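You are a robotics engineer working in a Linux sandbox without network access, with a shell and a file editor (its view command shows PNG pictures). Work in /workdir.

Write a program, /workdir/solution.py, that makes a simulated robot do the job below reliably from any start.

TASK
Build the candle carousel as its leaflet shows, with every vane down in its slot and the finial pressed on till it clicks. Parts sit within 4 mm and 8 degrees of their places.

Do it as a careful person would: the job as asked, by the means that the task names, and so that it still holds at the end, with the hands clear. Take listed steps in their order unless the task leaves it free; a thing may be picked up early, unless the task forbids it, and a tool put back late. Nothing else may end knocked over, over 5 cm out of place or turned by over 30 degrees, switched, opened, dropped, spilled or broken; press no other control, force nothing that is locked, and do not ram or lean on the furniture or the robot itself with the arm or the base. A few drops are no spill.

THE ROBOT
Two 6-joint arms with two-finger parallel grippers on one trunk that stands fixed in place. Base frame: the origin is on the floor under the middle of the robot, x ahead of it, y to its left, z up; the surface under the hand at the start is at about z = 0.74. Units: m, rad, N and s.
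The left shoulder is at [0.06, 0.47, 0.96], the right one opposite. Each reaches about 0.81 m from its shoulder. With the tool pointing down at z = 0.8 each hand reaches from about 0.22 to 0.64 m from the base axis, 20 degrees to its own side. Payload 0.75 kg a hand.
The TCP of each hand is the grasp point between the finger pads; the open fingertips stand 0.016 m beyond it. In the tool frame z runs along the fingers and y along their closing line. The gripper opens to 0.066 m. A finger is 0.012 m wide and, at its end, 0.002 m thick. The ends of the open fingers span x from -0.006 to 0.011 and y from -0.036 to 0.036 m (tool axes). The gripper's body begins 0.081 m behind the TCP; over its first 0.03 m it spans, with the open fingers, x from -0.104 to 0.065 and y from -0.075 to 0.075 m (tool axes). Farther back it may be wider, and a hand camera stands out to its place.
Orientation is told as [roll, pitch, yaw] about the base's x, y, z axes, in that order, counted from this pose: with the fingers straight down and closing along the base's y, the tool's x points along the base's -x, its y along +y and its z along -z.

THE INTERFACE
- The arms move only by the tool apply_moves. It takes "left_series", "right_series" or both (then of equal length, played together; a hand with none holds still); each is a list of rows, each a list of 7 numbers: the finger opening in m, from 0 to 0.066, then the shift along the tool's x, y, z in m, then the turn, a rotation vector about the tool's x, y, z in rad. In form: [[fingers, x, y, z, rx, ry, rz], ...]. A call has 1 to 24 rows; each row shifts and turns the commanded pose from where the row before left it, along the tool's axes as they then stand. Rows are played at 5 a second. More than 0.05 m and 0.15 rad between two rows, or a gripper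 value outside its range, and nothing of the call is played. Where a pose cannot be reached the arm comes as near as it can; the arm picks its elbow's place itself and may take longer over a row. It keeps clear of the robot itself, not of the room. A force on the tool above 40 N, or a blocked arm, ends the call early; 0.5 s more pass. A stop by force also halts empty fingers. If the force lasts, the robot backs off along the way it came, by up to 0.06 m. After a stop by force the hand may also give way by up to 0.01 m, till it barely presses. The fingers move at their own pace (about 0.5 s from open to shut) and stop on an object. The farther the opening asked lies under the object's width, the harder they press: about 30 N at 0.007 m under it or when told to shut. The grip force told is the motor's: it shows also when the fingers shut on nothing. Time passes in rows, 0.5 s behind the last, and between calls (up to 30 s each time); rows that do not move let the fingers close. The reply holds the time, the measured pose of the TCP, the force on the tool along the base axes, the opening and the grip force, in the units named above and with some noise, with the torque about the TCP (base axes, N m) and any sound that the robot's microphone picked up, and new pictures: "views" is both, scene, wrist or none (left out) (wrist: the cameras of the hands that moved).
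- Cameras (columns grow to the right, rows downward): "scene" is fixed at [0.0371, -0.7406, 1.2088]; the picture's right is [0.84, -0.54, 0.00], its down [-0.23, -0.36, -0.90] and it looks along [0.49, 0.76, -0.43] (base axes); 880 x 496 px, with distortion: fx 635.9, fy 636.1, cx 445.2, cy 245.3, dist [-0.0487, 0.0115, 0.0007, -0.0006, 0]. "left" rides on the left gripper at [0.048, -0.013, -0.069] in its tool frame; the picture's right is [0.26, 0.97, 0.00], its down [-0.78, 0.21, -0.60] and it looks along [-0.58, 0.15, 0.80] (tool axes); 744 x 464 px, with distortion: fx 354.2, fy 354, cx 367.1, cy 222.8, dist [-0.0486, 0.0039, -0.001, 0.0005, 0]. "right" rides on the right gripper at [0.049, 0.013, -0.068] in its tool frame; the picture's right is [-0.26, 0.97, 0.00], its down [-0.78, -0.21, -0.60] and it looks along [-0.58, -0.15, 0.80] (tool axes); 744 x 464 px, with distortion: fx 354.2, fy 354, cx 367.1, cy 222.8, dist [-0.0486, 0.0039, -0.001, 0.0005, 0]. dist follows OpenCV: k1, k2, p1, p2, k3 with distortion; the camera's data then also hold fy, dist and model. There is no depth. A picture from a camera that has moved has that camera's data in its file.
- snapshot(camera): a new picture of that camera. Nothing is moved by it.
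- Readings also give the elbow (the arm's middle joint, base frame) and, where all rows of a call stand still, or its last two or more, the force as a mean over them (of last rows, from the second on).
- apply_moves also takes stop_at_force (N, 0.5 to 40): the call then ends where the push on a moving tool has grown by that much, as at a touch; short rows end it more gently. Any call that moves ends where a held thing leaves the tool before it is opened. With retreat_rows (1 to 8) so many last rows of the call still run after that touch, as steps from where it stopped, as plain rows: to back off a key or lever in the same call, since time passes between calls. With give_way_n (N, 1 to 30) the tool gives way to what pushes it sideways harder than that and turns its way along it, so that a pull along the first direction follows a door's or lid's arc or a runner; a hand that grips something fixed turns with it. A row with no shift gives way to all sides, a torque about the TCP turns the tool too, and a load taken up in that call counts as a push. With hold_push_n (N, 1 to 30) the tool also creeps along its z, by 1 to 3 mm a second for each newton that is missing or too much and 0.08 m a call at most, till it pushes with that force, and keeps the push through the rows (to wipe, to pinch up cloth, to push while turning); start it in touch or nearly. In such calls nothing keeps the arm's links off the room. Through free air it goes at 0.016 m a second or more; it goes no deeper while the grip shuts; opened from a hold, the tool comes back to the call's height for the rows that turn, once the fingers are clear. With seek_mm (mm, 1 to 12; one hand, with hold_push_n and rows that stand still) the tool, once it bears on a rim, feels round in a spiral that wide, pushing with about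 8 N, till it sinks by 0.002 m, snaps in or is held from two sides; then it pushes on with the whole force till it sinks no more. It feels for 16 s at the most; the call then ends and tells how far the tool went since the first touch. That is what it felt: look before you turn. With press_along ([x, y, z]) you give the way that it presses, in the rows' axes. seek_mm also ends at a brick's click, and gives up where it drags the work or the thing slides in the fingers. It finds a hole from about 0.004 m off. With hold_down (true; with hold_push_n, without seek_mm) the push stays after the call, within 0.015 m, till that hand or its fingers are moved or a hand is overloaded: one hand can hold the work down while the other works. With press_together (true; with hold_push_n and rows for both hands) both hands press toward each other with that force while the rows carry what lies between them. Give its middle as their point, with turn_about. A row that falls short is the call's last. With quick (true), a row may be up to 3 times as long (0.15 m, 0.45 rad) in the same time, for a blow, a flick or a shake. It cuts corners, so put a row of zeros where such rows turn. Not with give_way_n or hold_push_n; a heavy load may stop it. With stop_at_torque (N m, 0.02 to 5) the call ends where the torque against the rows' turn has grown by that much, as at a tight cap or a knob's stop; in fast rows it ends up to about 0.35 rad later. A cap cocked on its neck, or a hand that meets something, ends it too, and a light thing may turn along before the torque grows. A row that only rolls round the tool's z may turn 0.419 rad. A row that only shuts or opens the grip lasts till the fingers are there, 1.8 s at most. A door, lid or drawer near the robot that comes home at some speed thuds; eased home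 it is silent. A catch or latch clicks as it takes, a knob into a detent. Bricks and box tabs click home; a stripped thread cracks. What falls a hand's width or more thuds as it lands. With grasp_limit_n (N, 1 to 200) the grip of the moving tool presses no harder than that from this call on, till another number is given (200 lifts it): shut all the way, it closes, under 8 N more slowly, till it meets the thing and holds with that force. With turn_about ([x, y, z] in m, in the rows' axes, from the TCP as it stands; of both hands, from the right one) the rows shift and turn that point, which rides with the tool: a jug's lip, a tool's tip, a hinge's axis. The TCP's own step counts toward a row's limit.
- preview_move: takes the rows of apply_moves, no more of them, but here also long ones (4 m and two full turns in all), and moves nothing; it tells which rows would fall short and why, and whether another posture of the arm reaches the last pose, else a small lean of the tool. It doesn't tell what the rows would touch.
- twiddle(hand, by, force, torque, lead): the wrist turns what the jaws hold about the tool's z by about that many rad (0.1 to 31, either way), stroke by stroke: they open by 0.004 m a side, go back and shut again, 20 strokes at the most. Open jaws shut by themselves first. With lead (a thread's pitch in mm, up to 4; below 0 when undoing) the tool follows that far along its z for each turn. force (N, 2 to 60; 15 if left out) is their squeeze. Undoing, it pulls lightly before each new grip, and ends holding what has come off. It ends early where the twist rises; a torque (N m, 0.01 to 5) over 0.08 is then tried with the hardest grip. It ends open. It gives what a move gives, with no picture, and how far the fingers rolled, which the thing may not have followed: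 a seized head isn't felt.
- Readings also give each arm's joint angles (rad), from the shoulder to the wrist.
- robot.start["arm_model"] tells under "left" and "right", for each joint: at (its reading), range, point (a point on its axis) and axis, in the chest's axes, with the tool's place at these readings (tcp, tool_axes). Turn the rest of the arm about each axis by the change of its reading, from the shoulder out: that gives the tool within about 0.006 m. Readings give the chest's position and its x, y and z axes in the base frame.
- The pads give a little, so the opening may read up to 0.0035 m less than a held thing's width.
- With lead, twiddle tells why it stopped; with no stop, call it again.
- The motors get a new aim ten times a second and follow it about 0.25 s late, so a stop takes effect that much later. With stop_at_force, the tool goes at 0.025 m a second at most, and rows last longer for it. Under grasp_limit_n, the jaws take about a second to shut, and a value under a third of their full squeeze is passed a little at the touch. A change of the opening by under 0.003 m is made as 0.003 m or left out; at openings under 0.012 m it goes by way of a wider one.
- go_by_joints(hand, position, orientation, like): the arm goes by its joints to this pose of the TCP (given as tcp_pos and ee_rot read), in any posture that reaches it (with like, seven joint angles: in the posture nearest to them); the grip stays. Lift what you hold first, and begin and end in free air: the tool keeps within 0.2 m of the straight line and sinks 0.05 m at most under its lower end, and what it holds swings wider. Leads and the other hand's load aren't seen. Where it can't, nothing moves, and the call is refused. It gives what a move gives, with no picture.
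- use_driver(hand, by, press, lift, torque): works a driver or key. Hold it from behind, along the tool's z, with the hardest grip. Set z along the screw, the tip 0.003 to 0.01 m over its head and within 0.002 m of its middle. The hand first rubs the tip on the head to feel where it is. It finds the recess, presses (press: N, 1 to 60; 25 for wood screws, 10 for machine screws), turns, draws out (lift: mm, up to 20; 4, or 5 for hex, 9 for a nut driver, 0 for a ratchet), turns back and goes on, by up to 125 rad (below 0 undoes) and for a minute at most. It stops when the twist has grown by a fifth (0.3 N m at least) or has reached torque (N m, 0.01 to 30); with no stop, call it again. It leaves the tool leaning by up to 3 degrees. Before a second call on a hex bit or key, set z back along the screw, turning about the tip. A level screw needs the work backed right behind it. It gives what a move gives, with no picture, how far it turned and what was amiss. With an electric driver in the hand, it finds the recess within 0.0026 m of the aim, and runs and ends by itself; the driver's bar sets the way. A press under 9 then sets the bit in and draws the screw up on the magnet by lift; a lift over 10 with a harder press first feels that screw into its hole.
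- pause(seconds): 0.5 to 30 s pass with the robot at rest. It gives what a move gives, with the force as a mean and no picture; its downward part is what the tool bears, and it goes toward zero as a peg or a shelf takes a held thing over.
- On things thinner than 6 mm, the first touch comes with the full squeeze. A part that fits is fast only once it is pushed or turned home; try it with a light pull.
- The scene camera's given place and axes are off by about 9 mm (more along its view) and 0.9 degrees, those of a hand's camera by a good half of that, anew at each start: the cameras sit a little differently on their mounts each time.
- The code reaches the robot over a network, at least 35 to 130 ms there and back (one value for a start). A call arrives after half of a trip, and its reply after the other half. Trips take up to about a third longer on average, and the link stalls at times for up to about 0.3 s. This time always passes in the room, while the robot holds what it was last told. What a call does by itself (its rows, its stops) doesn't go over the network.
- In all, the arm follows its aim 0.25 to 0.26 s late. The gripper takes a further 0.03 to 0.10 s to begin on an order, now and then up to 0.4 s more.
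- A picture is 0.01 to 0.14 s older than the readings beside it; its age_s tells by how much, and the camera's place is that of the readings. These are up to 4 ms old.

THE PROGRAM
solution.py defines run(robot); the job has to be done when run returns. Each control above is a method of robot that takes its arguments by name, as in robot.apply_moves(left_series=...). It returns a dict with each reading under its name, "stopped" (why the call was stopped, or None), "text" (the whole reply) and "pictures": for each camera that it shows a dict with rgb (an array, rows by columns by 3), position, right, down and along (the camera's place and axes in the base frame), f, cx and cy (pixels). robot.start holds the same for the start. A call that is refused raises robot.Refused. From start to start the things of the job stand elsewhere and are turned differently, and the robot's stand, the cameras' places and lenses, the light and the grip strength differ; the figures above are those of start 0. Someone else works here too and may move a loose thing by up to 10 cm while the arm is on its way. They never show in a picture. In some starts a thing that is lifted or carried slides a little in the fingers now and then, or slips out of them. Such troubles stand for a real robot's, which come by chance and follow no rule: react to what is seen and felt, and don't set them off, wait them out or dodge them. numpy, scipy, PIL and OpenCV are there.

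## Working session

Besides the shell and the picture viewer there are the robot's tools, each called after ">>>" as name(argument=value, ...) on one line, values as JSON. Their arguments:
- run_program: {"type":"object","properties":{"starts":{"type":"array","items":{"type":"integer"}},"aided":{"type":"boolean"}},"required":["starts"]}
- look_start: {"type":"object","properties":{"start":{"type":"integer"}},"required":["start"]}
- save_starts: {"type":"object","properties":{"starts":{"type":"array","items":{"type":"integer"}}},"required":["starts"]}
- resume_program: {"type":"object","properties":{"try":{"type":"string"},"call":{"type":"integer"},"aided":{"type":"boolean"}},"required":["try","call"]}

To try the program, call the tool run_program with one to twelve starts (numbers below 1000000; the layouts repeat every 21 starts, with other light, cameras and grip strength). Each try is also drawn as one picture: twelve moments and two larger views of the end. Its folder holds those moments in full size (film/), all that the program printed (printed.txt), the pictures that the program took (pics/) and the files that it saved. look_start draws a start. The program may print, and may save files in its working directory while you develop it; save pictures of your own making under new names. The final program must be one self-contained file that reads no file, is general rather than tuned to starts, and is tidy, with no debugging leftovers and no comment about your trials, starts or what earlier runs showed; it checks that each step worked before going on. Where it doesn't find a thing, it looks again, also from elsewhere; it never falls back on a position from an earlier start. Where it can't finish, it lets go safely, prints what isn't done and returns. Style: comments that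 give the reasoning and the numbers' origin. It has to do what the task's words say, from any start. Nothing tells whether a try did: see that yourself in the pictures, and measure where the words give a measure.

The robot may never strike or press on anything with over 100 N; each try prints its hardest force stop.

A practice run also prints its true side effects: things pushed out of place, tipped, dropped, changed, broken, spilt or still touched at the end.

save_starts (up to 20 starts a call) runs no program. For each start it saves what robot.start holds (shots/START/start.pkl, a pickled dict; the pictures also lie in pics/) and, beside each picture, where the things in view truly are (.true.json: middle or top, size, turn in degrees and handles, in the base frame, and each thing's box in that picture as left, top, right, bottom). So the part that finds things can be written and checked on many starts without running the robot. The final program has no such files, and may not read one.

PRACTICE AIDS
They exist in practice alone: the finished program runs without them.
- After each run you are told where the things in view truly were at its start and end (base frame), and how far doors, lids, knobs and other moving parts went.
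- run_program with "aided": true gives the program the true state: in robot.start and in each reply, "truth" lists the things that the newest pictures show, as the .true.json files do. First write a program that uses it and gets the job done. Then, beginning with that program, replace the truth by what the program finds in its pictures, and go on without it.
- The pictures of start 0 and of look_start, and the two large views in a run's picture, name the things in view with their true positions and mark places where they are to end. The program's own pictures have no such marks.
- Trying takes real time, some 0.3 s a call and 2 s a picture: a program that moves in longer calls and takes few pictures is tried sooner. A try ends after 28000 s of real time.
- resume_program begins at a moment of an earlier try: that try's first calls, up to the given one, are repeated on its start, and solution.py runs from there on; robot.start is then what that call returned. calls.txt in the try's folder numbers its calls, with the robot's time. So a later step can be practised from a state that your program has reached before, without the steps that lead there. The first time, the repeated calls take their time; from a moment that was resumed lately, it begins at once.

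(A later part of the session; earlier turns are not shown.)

```bash
cd /workdir && ls -la . src dev && wc -l src/*.py dev/*.py
```

```text
.:
total 52
drwxr-xr-x  9 agent agent 4096 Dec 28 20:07 .
drwxr-xr-x 22 root  root  4096 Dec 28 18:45 ..
-rw-r--r--  1 agent agent  312 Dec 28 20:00 build.py
drwxr-xr-x  3 agent agent 4096 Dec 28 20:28 dev
drwxr-xr-x  2 agent agent 4096 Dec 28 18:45 pics
-rwxr-xr-x  1 agent agent  156 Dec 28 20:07 py
drwxr-xr-x 25 agent agent 4096 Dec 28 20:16 runs
drwxr-xr-x 23 agent agent 4096 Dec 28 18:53 shots
-rw-r--r--  1 agent agent 1808 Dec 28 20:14 solution.py
drwxr-xr-x  2 agent agent 4096 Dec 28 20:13 src
drwxr-xr-x  3 agent agent 4096 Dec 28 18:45 start0
drwxr-xr-x  2 agent agent 4096 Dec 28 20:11 v

dev:
total 120
drwxr-xr-x 3 agent agent  4096 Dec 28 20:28 .
drwxr-xr-x 9 agent agent  4096 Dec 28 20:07 ..
drwxr-xr-x 2 agent agent  4096 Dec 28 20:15 __pycache__
-rw-r--r-- 1 agent agent  5209 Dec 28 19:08 ba.py
-rw-r--r-- 1 agent agent   320 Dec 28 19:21 crops.py
-rw-r--r-- 1 agent agent   681 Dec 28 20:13 devrig.py
-rw-r--r-- 1 agent agent  5019 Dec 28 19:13 drv.py
-rw-r--r-- 1 agent agent  1988 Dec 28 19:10 fitkin.py
-rw-r--r-- 1 agent agent  1359 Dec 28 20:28 fuse.py
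-rw-r--r-- 1 agent agent  1767 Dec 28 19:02 kin.py
-rw-r--r-- 1 agent agent  2291 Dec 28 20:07 old.py
-rw-r--r-- 1 agent agent  1093 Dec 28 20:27 servolog.py
-rw-r--r-- 1 agent agent   754 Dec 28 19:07 sheet.py
-rw-r--r-- 1 agent agent   451 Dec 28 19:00 showlog.py
-rw-r--r-- 1 agent agent 43998 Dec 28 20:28 sol.py
-rw-r--r-- 1 agent agent  1592 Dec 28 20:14 survey.py
-rw-r--r-- 1 agent agent  5857 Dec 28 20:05 tools.py

src:
total 64
drwxr-xr-x 2 agent agent 4096 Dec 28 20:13 .
drwxr-xr-x 9 agent agent 4096 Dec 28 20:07 ..
-rw-r--r-- 1 agent agent 6009 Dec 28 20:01 10_geom.py
-rw-r--r-- 1 agent agent 8684 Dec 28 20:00 20_calib.py
-rw-r--r-- 1 agent agent 8785 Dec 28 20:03 30_shape.py
-rw-r--r-- 1 agent agent 4072 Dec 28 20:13 35_parts.py
-rw-r--r-- 1 agent agent 8733 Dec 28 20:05 50_fit.py
-rw-r--r-- 1 agent agent 7705 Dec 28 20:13 60_rig.py
   180 src/10_geom.py
   181 src/20_calib.py
   175 src/30_shape.py
    68 src/35_parts.py
   155 src/50_fit.py
   164 src/60_rig.py
    85 dev/ba.py
     5 dev/crops.py
    14 dev/devrig.py
    94 dev/drv.py
    31 dev/fitkin.py
    22 dev/fuse.py
    37 dev/kin.py
    42 dev/old.py
    17 dev/servolog.py
    12 dev/sheet.py
     7 dev/showlog.py
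   933 dev/sol.py
    21 dev/survey.py
    88 dev/tools.py
  2331 total
```

```bash
cd /workdir && cat src/10_geom.py src/20_calib.py
```

```text
"""Builds the candle carousel in the order of its leaflet."""
import itertools
from functools import cached_property

import cv2
import numpy as np
from scipy import ndimage
from scipy.spatial import ConvexHull, cKDTree
from scipy.spatial.transform import Rotation

cv2.setNumThreads(1)
MM = 1e-3
DEG = np.pi / 180
EX, EY, EZ = np.eye(3)


# ---------------------------------------------------------------------------------------------
# Poses (4 x 4 matrices; most helpers also take stacks of them)
# ---------------------------------------------------------------------------------------------

def norm(v):
    return np.sqrt((np.asarray(v) ** 2).sum(-1))


def unit(v):
    return np.asarray(v) / np.maximum(norm(v), 1e-12)[..., None]


def cross(a, b):
    a, b = np.asarray(a), np.asarray(b)
    return np.stack([a[..., 1] * b[..., 2] - a[..., 2] * b[..., 1],
                     a[..., 2] * b[..., 0] - a[..., 0] * b[..., 2],
                     a[..., 0] * b[..., 1] - a[..., 1] * b[..., 0]], -1)


def wrap(angle, period=2 * np.pi):
    return (angle + period / 2) % period - period / 2


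def turn(axis, angle):
    """Pose that turns about the x (0), y (1) or z (2) axis."""
    c, s = np.cos(angle), np.sin(angle)
    T = np.zeros(np.shape(angle) + (4, 4))
    i, j = (axis + 1) % 3, (axis + 2) % 3
    T[..., axis, axis] = T[..., 3, 3] = 1
    T[..., i, i] = T[..., j, j] = c
    T[..., i, j], T[..., j, i] = -s, s
    return T


def shift(v):
    v = np.asarray(v, float)
    T = np.zeros(v.shape[:-1] + (4, 4)) + np.eye(4)
    T[..., :3, 3] = v
    return T


def pose(R, p):
    T = shift(np.broadcast_to(p, np.broadcast_shapes(np.shape(R)[:-1], np.shape(p))))
    T[..., :3, :3] = R[..., :3, :3]
    return T


def inv(T):
    R = np.swapaxes(T[..., :3, :3], -1, -2)
    return pose(R, -(R @ T[..., :3, 3:])[..., 0])


def apply(T, P):
    """Points P in the frame(s) T."""
    return P @ np.swapaxes(T[..., :3, :3], -1, -2) + (T[:3, 3] if T.ndim == 2 else T[..., None, :3, 3])


def rotation(v):
    return Rotation.from_rotvec(v).as_matrix()


def rotvec(R):
    return Rotation.from_matrix(R[..., :3, :3]).as_rotvec()


def twist(x):
    """Pose from a shift x[:3] and a rotation vector x[3:]."""
    x = np.asarray(x, float)
    return pose(rotation(x[..., 3:]), x[..., :3])


def between(A, B):
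    """The twist, in A's axes, that leads from A to B."""
    D = inv(A) @ B
    return np.concatenate([D[..., :3, 3], rotvec(D)], -1)


def blend(A, B, fractions):
    return A @ twist(np.multiply.outer(fractions, between(A, B)))


def swing(a, b):
    """The smallest rotation that takes direction a to direction b."""
    axis = cross(a, b)
    if norm(axis) < 1e-9:
        axis = 1e-9 * cross(a, EX if abs(a[0]) < .9 else EY)
    return rotation(unit(axis) * np.arctan2(norm(axis), np.dot(a, b)))


def angle_between(a, b):
    return np.arctan2(norm(cross(a, b)), (np.asarray(a) * b).sum(-1))


def heading(v):
    return np.arctan2(v[..., 1], v[..., 0])


def grid(*axes):
    """All combinations of the given values, as one flat array for each."""
    return [a.ravel() for a in np.meshgrid(*axes, indexing='ij')]


# ---------------------------------------------------------------------------------------------
# Arm kinematics (link lengths and ranges are those of robot.start["arm_model"])
# ---------------------------------------------------------------------------------------------

HANDS = ('left', 'right')
OTHER = {'left': 'right', 'right': 'left'}
SHOULDER = {'left': np.array([.06, .47, .96]), 'right': np.array([.06, -.47, .96])}
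UPPER_ARM, FOREARM, WRIST_TO_TCP = np.array([.05955, 0, .3]), .3, .1997
JOINT_AXES = (2, 1, 1, 2, 1, 2)
JOINT_LOW = np.array([-3.054, -1.815, .035, -3.054, -1.833, -3.054])
JOINT_HIGH = np.array([3.054, 1.222, 3.107, 3.054, 2.199, 3.054])
POINTING_DOWN = np.diag([-1., 1, -1, 1])


def link_frames(hand, q):
    """The frame after each of the six joints, and last that of the tool."""
    q = np.asarray(q)
    T, frames = shift(SHOULDER[hand]), []
    links = (None, UPPER_ARM, FOREARM * EZ, None, None, WRIST_TO_TCP * EZ)
    for j, link in enumerate(links):
        T = T @ turn(JOINT_AXES[j], q[..., j])
        frames.append(T)
        if link is not None:
            T = T @ shift(link)
    return frames + [T]


def forward(hand, q):
    return link_frames(hand, q)[-1]


def inverse(hand, T):
    """Joint angles (elbow up, wrist not flipped) for tool poses; stretched where out of reach."""
    w = T[..., :3, 3] - WRIST_TO_TCP * T[..., :3, 2] - SHOULDER[hand]
    upper, kink = norm(UPPER_ARM), np.arctan2(UPPER_ARM[0], UPPER_ARM[2])
    bend = np.arccos(np.clip(((w ** 2).sum(-1) - upper ** 2 - FOREARM ** 2) / (2 * upper * FOREARM), -1, 1))
    waist, elbow = heading(w), bend + kink
    shoulder = (np.arctan2(norm(w[..., :2]), w[..., 2]) - kink
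                - np.arctan2(FOREARM * np.sin(bend), upper + FOREARM * np.cos(bend)))
    M = np.swapaxes(turn(2, waist) @ turn(1, shoulder + elbow), -1, -2) @ T
    return np.stack([waist, shoulder, elbow, np.arctan2(M[..., 1, 2], M[..., 0, 2]),
                     np.arccos(np.clip(M[..., 2, 2], -1, 1)),
                     np.arctan2(M[..., 2, 1], -M[..., 2, 0])], -1)


def jacobian(hand, q, point=None):
    """Shift of a point on the tool (default: the TCP) and turn, in base axes, for each joint."""
    frames = link_frames(hand, q)
    point = frames[-1][:3, 3] if point is None else point
    axes = np.array([F[:3, a] for F, a in zip(frames, JOINT_AXES)])
    origins = np.array([F[:3, 3] for F in frames[:6]])
    return np.vstack([cross(axes, point - origins).T, axes.T])


def read_pose(reply, hand):
    R = Rotation.from_euler('xyz', reply[hand + '_ee_rot']).as_matrix()
    return pose(R @ POINTING_DOWN[:3, :3], reply[hand + '_tcp_pos'])


def tool_turn(azimuth, tilt, roll=0.):
    """Tool orientation: pointing down, then tilted up towards the azimuth and rolled."""
    return turn(2, azimuth) @ turn(1, -np.asarray(tilt)) @ POINTING_DOWN @ turn(2, roll)
# ---------------------------------------------------------------------------------------------
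# Pictures and self-calibration
# ---------------------------------------------------------------------------------------------

# The hand cameras' nominal places in the tool frame, from the robot's data.
NOMINAL_EYE = {'left': twist([.0477, -.0125, -.0694, -.5438, -.4180, 1.2640]),
               'right': twist([.0477, .0125, -.0694, -.4489, -.5817, 1.7597])}


def told_camera(picture):
    u, _, v = np.linalg.svd(np.c_[picture['right'], picture['down'], picture['along']])
    return pose(u @ v, picture['position'])


class Stance:
    """One arm at rest: its joint readings, its finger opening and where its tool truly is."""

    def __init__(self, hand, q, opening, T):
        self.hand, self.q, self.opening, self.T = hand, q, opening, T


class View:
    """A picture of a hand camera, with the stances of both arms at that moment."""

    def __init__(self, picture, hand, stances, eyes):
        self.rgb, self.hand, self.stances, self.eyes = picture['rgb'], hand, stances, eyes
        self.f = np.array([picture['f'], picture['fy']])
        self.centre = np.array([picture['cx'], picture['cy']])
        self.dist = np.array(picture['dist'])
        self.size = np.array(self.rgb.shape[1::-1])

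    @property
    def T(self):
        return self.stances[self.hand].T @ self.eyes[self.hand]

    def pixels(self, C):
        """Pixels of points given in the camera's frame; far off for those out of its view."""
        z = np.maximum(C[..., 2], 1e-4)
        x, y = np.clip(C[..., 0] / z, -2, 2), np.clip(C[..., 1] / z, -2, 2)
        k1, k2, p1, p2 = self.dist[:4]
        r2 = x * x + y * y
        scale = 1 + r2 * (k1 + k2 * r2) + 2 * (p1 * y + p2 * x)
        return np.stack([x * scale + p2 * r2, y * scale + p1 * r2], -1) * self.f + self.centre

    def project(self, P):
        return self.pixels(apply(inv(self.T), P))

    def contains(self, uv, margin=0):
        return ((uv >= margin) & (uv <= self.size - 1 - margin)).all(-1)

    def undistorted(self, uv):
        K = np.array([[self.f[0], 0, self.centre[0]], [0, self.f[1], self.centre[1]], [0, 0, 1]])
        return cv2.undistortPoints(np.asarray(uv, float).reshape(-1, 1, 2), K, self.dist)[:, 0]

    def rays(self, uv):
        xy = self.undistorted(uv)
        return unit(np.c_[xy, np.ones(len(xy))] @ self.T[:3, :3].T)


def feature_tracks(views, masks):
    """SIFT points seen in three or more views, as rows (view, track, x, y)."""
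    sift, found = cv2.SIFT_create(1500, contrastThreshold=.02), []
    for view, mask in zip(views, masks):
        keys, desc = sift.detectAndCompute(cv2.cvtColor(view.rgb, cv2.COLOR_RGB2GRAY), mask)
        if len(keys) < 20:
            found.append(None)
            continue
        # OpenCV's SIFT doubles the picture first, which moves its points by a quarter pixel.
        found.append((view.undistorted(np.array([k.pt for k in keys]) - .25),
                      np.sqrt(desc / desc.sum(1, keepdims=True))))
    parent = {}

    def root(a):
        while parent.setdefault(a, a) != a:
            a = parent[a]
        return a

    for i, j in itertools.combinations([k for k, f in enumerate(found) if f], 2):
        alike = found[i][1] @ found[j][1].T
        b = alike.argmax(1)
        second, best = np.partition(alike, -2, axis=1)[:, -2:].T
        a = np.nonzero((1 - best < .6 * (1 - second)) & (alike.argmax(0)[b] == np.arange(len(b))))[0]
        if len(a) < 15:
            continue
        b = b[a]
        E, inliers = cv2.findEssentialMat(found[i][0][a], found[j][0][b], np.eye(3), cv2.RANSAC,
                                          .999, 1 / views[i].f[0])
        if E is None or inliers.sum() < 15:
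            continue
        for x, y in zip(a[inliers[:, 0] > 0], b[inliers[:, 0] > 0]):
            parent[root((i, x))] = root((j, y))
    groups = {}
    for a in list(parent):
        groups.setdefault(root(a), []).append(a)
    tracks = [g for g in groups.values() if len(g) >= 3 and len({i for i, _ in g}) == len(g)]
    return np.array([(i, n, *found[i][0][x]) for n, g in enumerate(tracks) for i, x in g])


class Calibration:
    """What lies between the readings and the truth: joint offsets and the cameras' mounts.

    Both stay the same during a job, so they follow from how the fixed room moves through
    pictures taken in different postures (bundle adjustment)."""

    OFFSET_SPREAD = np.array([.03, .03, .03, .06, .03, .03])
    REST = np.array([.3 * MM] * 3 + [1e-3] * 3)   # what such a model leaves unexplained

    def __init__(self):
        self.offsets = {h: np.zeros(6) for h in HANDS}
        self.eyes = {h: NOMINAL_EYE[h].copy() for h in HANDS}
        self.eye_spread = {h: np.array([4 * MM] * 3 + [.015] * 3) for h in HANDS}
        self.cloud = np.zeros((0, 3))

    def tool(self, hand, q):
        return forward(hand, q + self.offsets[hand])

    def adjust(self, views, tracks):
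        """Fit offsets and mounts to the tracks; gives the number of good points in each view."""
        vi, pi, seen = tracks[:, 0].astype(int), tracks[:, 1].astype(int), tracks[:, 2:]
        n_views, n_points, f = len(views), pi.max() + 1, views[0].f[0]
        eyes = {h: self.eyes[h].copy() for h in HANDS}
        spread = np.concatenate([np.r_[self.OFFSET_SPREAD, self.eye_spread[h]] for h in HANDS]
                                + [self.REST] * n_views)
        x = np.zeros(len(spread))
        x[0:6], x[12:18] = self.offsets['left'], self.offsets['right']

        def cameras():
            T, M = np.zeros((n_views, 4, 4)), np.zeros((n_views, 6, len(x)))
            for i, view in enumerate(views):
                h, k, own = view.hand, 12 * HANDS.index(view.hand), slice(24 + 6 * i, 30 + 6 * i)
                q = view.stances[h].q + x[k:k + 6]
                T[i] = forward(h, q) @ eyes[h] @ twist(x[k + 6:k + 12] + x[own])
                M[i, :, k:k + 6] = jacobian(h, q, T[i, :3, 3])
                M[i, :, k + 6:k + 12] = M[i, :, own] = np.kron(np.eye(2), T[i, :3, :3])
            return T, M.reshape(6 * n_views, -1)

        def summed(index, count, values):
            total = np.zeros((count,) + values.shape[1:])
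            np.add.at(total, index, values)
            return total

        # First guess of each point: where its rays pass nearest, pulled weakly to 0.4 m away.
        T, M = cameras()
        rays = unit(np.einsum('nij,nj->ni', T[vi, :3, :3], np.c_[seen, np.ones(len(seen))]))
        across = np.eye(3) * 1.003 - rays[:, :, None] * rays[:, None]
        X = np.linalg.solve(summed(pi, n_points, across),
                            summed(pi, n_points, across @ (T[vi, :3, 3] + .4 * rays)[..., None]))[..., 0]
        for step in range(24):
            gate = max(.8, 30 * .75 ** step)
            arm = X[pi] - T[vi, :3, 3]
            C = np.einsum('nji,nj->ni', T[vi, :3, :3], arm)
            z = np.maximum(C[:, 2:], .03)
            miss = (C[:, :2] / z - seen) * f
            JX = np.concatenate([np.eye(2) / z[..., None], -(C[:, :2] / z ** 2)[..., None]], 2)
            JX = f * JX @ T[vi, :3, :3].transpose(0, 2, 1)
            JC = np.concatenate([-JX, cross(JX, arm[:, None])], 2)
            w = ((C[:, 2] > .03) / (gate ** 2 + (miss ** 2).sum(1)) * 4)[:, None, None]
            JXw, JCw = w * JX.transpose(0, 2, 1), w * JC.transpose(0, 2, 1)
            V = np.linalg.inv(summed(pi, n_points, JXw @ JX) + 100 * np.eye(3))
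            gX = summed(pi, n_points, JXw @ miss[..., None])
            B = np.zeros((n_points, n_views, 6, 3))
            B[pi, vi] = JCw @ JX
            B = B.reshape(n_points, -1, 3)
            BV = B @ V
            S = -np.tensordot(BV, B, ([0, 2], [0, 2]))
            for i, U in enumerate(summed(vi, n_views, JCw @ JC)):
                S[6 * i:6 * i + 6, 6 * i:6 * i + 6] += U
            g = summed(vi, n_views, JCw @ miss[..., None]).ravel() - (BV @ gX).sum(0)[:, 0]
            H = M.T @ S @ M + np.diag(spread ** -2)
            dx = -np.linalg.solve(H, M.T @ g + x / spread ** 2)
            X -= (V @ (gX + (M @ dx @ B)[..., None]))[..., 0]
            x += dx
            T, M = cameras()
        for k, h in zip((0, 12), HANDS):
            self.offsets[h], self.eyes[h] = x[k:k + 6], eyes[h] @ twist(x[k + 6:k + 12])
        for view, camera in zip(views, T):
            view.stances[view.hand].T = camera @ inv(self.eyes[view.hand])
        good = norm(miss) < 1.5
        sure = (np.bincount(pi, good, n_points) >= 3) & (np.einsum('nii->n', V) < (4 * MM) ** 2)
        self.cloud, self.x, self.sd = X[sure], x, np.sqrt(np.diag(np.linalg.inv(H)))
        return np.bincount(vi, good, n_views)
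```

```bash
cd /workdir && cat src/30_shape.py src/35_parts.py
```

```text
# ---------------------------------------------------------------------------------------------
# Shapes: their outlines as a camera sees them, what they hide, and points on their surface
# ---------------------------------------------------------------------------------------------

COLOURS = BLACK, RED, ORANGE, GREEN, CREAM, BRASS, WALNUT, WHITE, STEEL, BLUE = range(10)
MOST_PLANES = 18


def spaced(length, step):
    n = max(1, int(round(length / step)))
    return (np.arange(n) + .5) / n


class Piece:
    """Part of a shape. Rows of `edges`: point, direction, the two faces' normals, colour."""

    def __init__(self):
        self.edges, self.limbs, self.hulls, self.skin = [], [], [], []

    def add_edge(self, P, along, n1, n2, colour):
        self.edges.append(np.hstack(np.broadcast_arrays(P, along, n1, n2) + (np.full((len(P), 1), colour),)))

    def add_skin(self, P, normal, colour):
        self.skin.append(np.hstack(np.broadcast_arrays(P, normal) + (np.full((len(P), 1), colour),)))


class Turned(Piece):
    """A solid of revolution; the profile (radius, height) runs outwards, up and back in."""

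    def __init__(self, colour, profile, at=(0, 0, 0), step=1.5):
        super().__init__()
        at, profile = np.array(at, float), np.array(profile, float)
        steps = np.diff(profile, axis=0)
        normals = unit(steps[:, ::-1] * [1, -1])

        def ring(radius, height, fractions):
            out = np.c_[np.cos(2 * np.pi * fractions), np.sin(2 * np.pi * fractions), 0 * fractions]
            return at + radius * out + height * EZ, out

        for k, ((r, z), (dr, dz), (nr, nz)) in enumerate(zip(profile, steps, normals)):
            if k and r > 0 and angle_between(np.r_[normals[k - 1], 0], [nr, nz, 0]) > 25 * DEG:
                P, out = ring(r, z, spaced(max(2 * np.pi * r, 10 * step), step))
                before = normals[k - 1, 0] * out + normals[k - 1, 1] * EZ
                self.add_edge(P, cross(EZ, out), before, nr * out + nz * EZ, colour)
            if dz > 0:
                for t in spaced(np.hypot(dr, dz), step):
                    self.limbs.append([at[0], at[1], at[2] + z + t * dz, r + t * dr, nr, nz, colour])
                corners = np.arange(16) / 16
                self.hulls.append(np.vstack([ring(r, z, corners)[0], ring(r + dr, z + dz, corners)[0]]))
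            if dz >= 0:
                for t in spaced(np.hypot(dr, dz), 2 * step):
                    P, out = ring(r + t * dr, z + t * dz, spaced(max(2 * np.pi * (r + t * dr), 12 * step), 2 * step))
                    self.add_skin(P, nr * out + nz * EZ, colour)


class Solid(Piece):
    """The convex solid round the given corners."""

    def __init__(self, colour, corners, step=1.5):
        super().__init__()
        corners = np.array(corners, float)
        hull = ConvexHull(corners)
        self.hulls.append(corners)
        normals = hull.equations[:, :3]
        for i, (face, neighbours) in enumerate(zip(hull.simplices, hull.neighbors)):
            for k, j in enumerate(neighbours):
                if j > i and angle_between(normals[i], normals[j]) > 1 * DEG:
                    a, b = corners[np.delete(face, k)]
                    self.add_edge(a + np.outer(spaced(norm(b - a), step), b - a), unit(b - a),
                                  normals[i], normals[j], colour)
        for plane in distinct(hull.equations):
            u = unit(cross(plane[:3], EX if abs(plane[0]) < .9 else EY))
            axes = np.array([u, cross(plane[:3], u)])
            flat = corners[abs(corners @ plane[:3] + plane[3]) < 1e-3] @ axes.T
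            if len(flat):
                spans = [lo + (hi - lo) * spaced(hi - lo, 2 * step) for lo, hi in zip(flat.min(0), flat.max(0))]
                P = np.c_[tuple(grid(*spans))] @ axes - plane[3] * plane[:3]
                self.add_skin(P[(P @ normals.T + hull.equations[:, 3]).max(1) < 1e-3], plane[:3], colour)


class Hole(Piece):
    """The rim of a hole in a level face; its corners run anticlockwise seen from outside."""

    def __init__(self, colour, corners, facing=EZ, step=1.5):
        super().__init__()
        corners = np.array(corners, float)
        for a, b in zip(corners, np.roll(corners, -1, 0)):
            along = unit(b - a)
            self.add_edge(a + np.outer(spaced(norm(b - a), step), b - a), along, facing, cross(facing, along), colour)


def distinct(planes):
    return planes[np.unique(planes.round(4) + 0., axis=0, return_index=True)[1]]


def box(x, y, z):
    return np.array(list(itertools.product(x, y, z)), float)


def circle(radius, z, at=(0, 0), n=16, start=0.):
    a = start + np.arange(n) * 2 * np.pi / n
    return np.c_[at[0] + radius * np.cos(a), at[1] + radius * np.sin(a), np.full(n, z)]


class Shape:
    """A rigid thing made of pieces. These are given in millimetres, and kept in metres."""

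    def __init__(self, *pieces):
        def gather(name, width, lengths):
            rows = np.vstack([np.zeros((0, width))] + [r for p in pieces for r in getattr(p, name)])
            rows[:, :lengths] *= MM
            return rows

        self.edges, self.limbs, self.skin = gather('edges', 13, 3), gather('limbs', 7, 4), gather('skin', 7, 3)
        hulls = [h * MM for p in pieces for h in p.hulls]
        self.corners = np.vstack(hulls)
        self.planes = np.tile([0, 0, 0, -1.], (len(hulls), MOST_PLANES, 1))
        for planes, corners in zip(self.planes, hulls):
            found = distinct(ConvexHull(corners / MM).equations) * [1, 1, 1, MM]
            planes[:len(found)] = found
        self.centres = np.array([(h.min(0) + h.max(0)) / 2 for h in hulls])
        self.radii = np.array([norm(h - c).max() for h, c in zip(hulls, self.centres)])
        self.middle = (self.corners.min(0) + self.corners.max(0)) / 2
        self.radius = norm(self.corners - self.middle).max()
        # What lies inside another piece is no part of the surface.
        self.edges = self.edges[self.distance(self.edges[:, :3]) > -.2 * MM]
        self.skin = self.skin[self.distance(self.skin[:, :3] + .4 * MM * self.skin[:, 3:6]) > 0]

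    def distance(self, P):
        """Signed distance of points from the surface (too small, if anything, near corners)."""
        nearest = np.full(P.shape[:-1], np.inf)
        for planes in self.planes:
            planes = planes[norm(planes[:, :3]) > 0]
            nearest = np.minimum(nearest, (P @ planes[:, :3].T + planes[:, 3]).max(-1))
        return nearest

    def outline(self, eye):
        """Edges that face the eye: points, directions, outward normals, colours, and whether
        each borders on the background rather than on another face."""
        P, along, n1, n2 = (self.edges[:, k:k + 3] for k in (0, 3, 6, 9))
        to_eye = unit(eye - P)
        c1, c2 = (n1 * to_eye).sum(1), (n2 * to_eye).sum(1)
        border = c1 * c2 < 0
        # A face seen almost edge-on puts two edges on one another; the inner one is left out.
        keep = border | ((np.minimum(c1, c2) > .2) & ((n1 * n2).sum(1) < .8))
        found = [(P[keep], along[keep], (n1 + n2)[keep], self.edges[keep, 12], border[keep])]
        axis, radius, nr, nz, colour = self.limbs[:, :3], *self.limbs[:, 3:].T
        to_eye = eye - axis
        cosine = (radius - to_eye[:, 2] * nz / nr) / np.maximum(norm(to_eye[:, :2]), 1e-6)
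        keep = abs(cosine) < .98
        for side in (1, -1):
            a = heading(to_eye[keep]) + side * np.arccos(cosine[keep])
            out = np.c_[np.cos(a), np.sin(a), 0 * a]
            normal = nr[keep, None] * out + nz[keep, None] * EZ
            found.append((axis[keep] + radius[keep, None] * out, cross(normal, cross(EZ, out)), normal,
                          colour[keep], np.ones(len(a), bool)))
        return [np.concatenate(column) for column in zip(*found)]

    def hides(self, P, eye, margin=-.12 * MM):
        """Which points are hidden from the eye by this shape, grown by the margin."""
        hidden = np.zeros(len(P), bool)
        ray = P - eye
        length, to_centre = norm(ray), self.centres - eye
        ahead = np.clip(ray @ to_centre.T / length[:, None], 0, length[:, None])
        aside = (to_centre ** 2).sum(1) - 2 * ahead * (ray @ to_centre.T) / length[:, None] + ahead ** 2
        i, k = np.nonzero(aside < (self.radii + max(margin, 0)) ** 2)
        if len(i):
            height = (self.planes[..., :3] @ eye + self.planes[..., 3] - margin)[k]
            slope = (self.planes[k, :, :3] @ ray[i, :, None])[..., 0]
            with np.errstate(divide='ignore', invalid='ignore'):
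                at = -height / slope
            enter = np.where(slope < 0, at, 0).max(1)
            leave = np.where(slope > 0, at, 1).min(1)
            hidden[i[np.maximum(enter, 0) < np.minimum(leave, 1)]] = True
        return hidden
# ---------------------------------------------------------------------------------------------
# The kit and the gripper, in millimetres as measured in calibrated pictures. A part's z axis
# points up when it is mounted, and its origin is the middle of the face that it rests on then.
# ---------------------------------------------------------------------------------------------

def peg(radius, foot, top, at=(0, 0, 0), colour=CREAM):
    return Turned(colour, [(0, foot), (radius, foot), (radius, top - 2.1), (radius - 1.35, top), (0, top)], at, 1.2)


def slot_rim(T):
    return apply(T, np.array([[-4.9, -2.3, 0], [4.9, -2.3, 0], [4.9, 2.3, 0], [-4.9, 2.3, 0]]))


POST_PLACES = circle(82, 16, n=2, start=90 * DEG)
CUP_PLACES = circle(84, 18, n=4, start=45 * DEG)
TREE_PLACES = circle(36, 5, n=3)
SLOT_PLACES = turn(2, np.arange(6) * 60 * DEG) @ shift([17, 0, 22])

BASE = Shape(
    Turned(WALNUT, [(0, 0), (105.9, 0), (105.9, 12), (101.9, 16), (0, 16)], step=2),
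    Turned(BRASS, [(0, 16), (8, 16), (8, 19), (0, 19)]), peg(2.8, 19, 42, colour=STEEL),
    *[peg(4.05, 16, 32, (x, y, 0)) for x, y, _ in POST_PLACES],
    *[Turned(BRASS, [(0, 16), (15, 16), (15, 18), (9.6, 18), (9.6, 30), (6.7, 30), (6.7, 18)], (x, y, 0))
      for x, y, _ in CUP_PLACES])
PLATTER = Shape(
    Turned(WHITE, [(3, 5), (3, 0), (54, 0), (54, 5), (0, 5)]),
    Turned(ORANGE, [(0, 5), (9, 5), (9, 33.3), (4, 39.4), (0, 39.4)]),
    Turned(STEEL, [(0, 39.4), (3, 39.4), (3, 162), (1, 165), (0, 165)]),
    *[peg(2.95, 5, 15.2, (x, y, 0)) for x, y, _ in TREE_PLACES])
TREE = Shape(
    Turned(ORANGE, [(3.2, 8), (3.2, 0), (8.4, 0), (8.4, 12), (0, 12)]),
    Turned(GREEN, [(0, 12), (13, 12), (13, 20.8), (7.5, 27.9), (10.4, 27.9), (5, 39.9), (7.4, 39.9), (.6, 56), (0, 56)]))
POST = Shape(Turned(ORANGE, [
    (4.3, 10), (4.3, 0), (12, 0), (12, 17), (7, 23.7), (9.4, 33.3), (7.5, 49.6), (7.5, 99.8), (9.5, 110), (7, 117),
    (10, 121), (10, 125), (3.9, 125), (3.9, 137.1), (1.9, 140), (0, 140)]))
BEAM = Shape(
    Solid(WALNUT, box((-11, 11), (-95, 95), (0, 10))),
    *[Hole(WALNUT, circle(4.6, 10, (0, y))) for y in (-82, 0, 82)],
    *[Hole(WALNUT, circle(4.6, 0, (0, y))[::-1], -EZ) for y in (-82, 0, 82)])
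TAPER = Shape(Turned(RED, [(0, 0), (6.4, 0), (6.4, 64), (2, 72), (0, 72)]))
HUB = Shape(
    Solid(RED, np.vstack([circle(31.2, z, n=6, start=30 * DEG) for z in (0, 22)])), peg(3, 22, 30),
    *[Hole(RED, slot_rim(T)) for T in SLOT_PLACES])
BLADE = shift([0, 0, 11.9]) @ turn(0, 28 * DEG)
BLADE_OUTLINE = np.array([(11.2, 4.9), (71, 18.2), (75.6, 16.8), (85, 5.8), (86.7, 2)])
VANE = Shape(
    Solid(CREAM, box((-4.5, 13.7), (-3.1, 3.1), (0, 17.7))),
    Solid(CREAM, np.vstack([box((-4.65, 4.65), (-2.05, 2.05), (0, -11.5)), box((-3.5, 3.5), (-1, 1), (-13.1,))])),
    Solid(CREAM, apply(BLADE, np.vstack([box((x,), (-w, w), (-1.1, 1.1)) for x, w in BLADE_OUTLINE]))))
FINIAL = Shape(Turned(BRASS, [
    (3.3, 8), (3.3, 0), (7.1, 0), (7.1, 9), (5.2, 20), (9.1, 25.5), (9.1, 34.4), (3.3, 39.4), (.4, 48.2), (0, 48.2)],
    step=1.2))

# One finger when shut. Its inner face leans away from the tip by 0.1 mm for each mm.
FINGER_TIP = box((-2, 8), (0, 1.5), (16,))
FINGER_MIDDLE = box((-19, 16.9), (4.7, 22.1), (-30,))
FINGER_ROOT = np.vstack([box((-28, 30), (6, 29), (-52,)), box((-23, 23), (5, 30), (-74,))])
FINGERS = [Shape(Solid(BLACK, np.vstack([FINGER_TIP, FINGER_MIDDLE]) * [1, side, 1]),
                 Solid(BLACK, np.vstack([FINGER_MIDDLE, FINGER_ROOT]) * [1, side, 1], 3)) for side in (1, -1)]
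# Rail, motor, bracket, its case, wrist; the hand camera comes last, as it doesn't hide its own view.
PALM_BOXES = [((-39, 26), (-77, 77), (-100, -72)), ((-42, 20), (-46, 46), (-138, -100)),
              ((-70, -42), (-24, 24), (-138, -114)), ((-118, -70), (-26, 26), (-139, -92)),
              ((-27, 27), (-27, 27), (-228, -138)), ((26, 66), (-30, 30), (-94, -64))]
PALM = Shape(*[Solid(BLACK, box(*b), 4) for b in PALM_BOXES])


def finger_poses(T, opening):
    return [(finger, T @ shift(side * opening / 2 * EY)) for finger, side in zip(FINGERS, (1, -1))]
```

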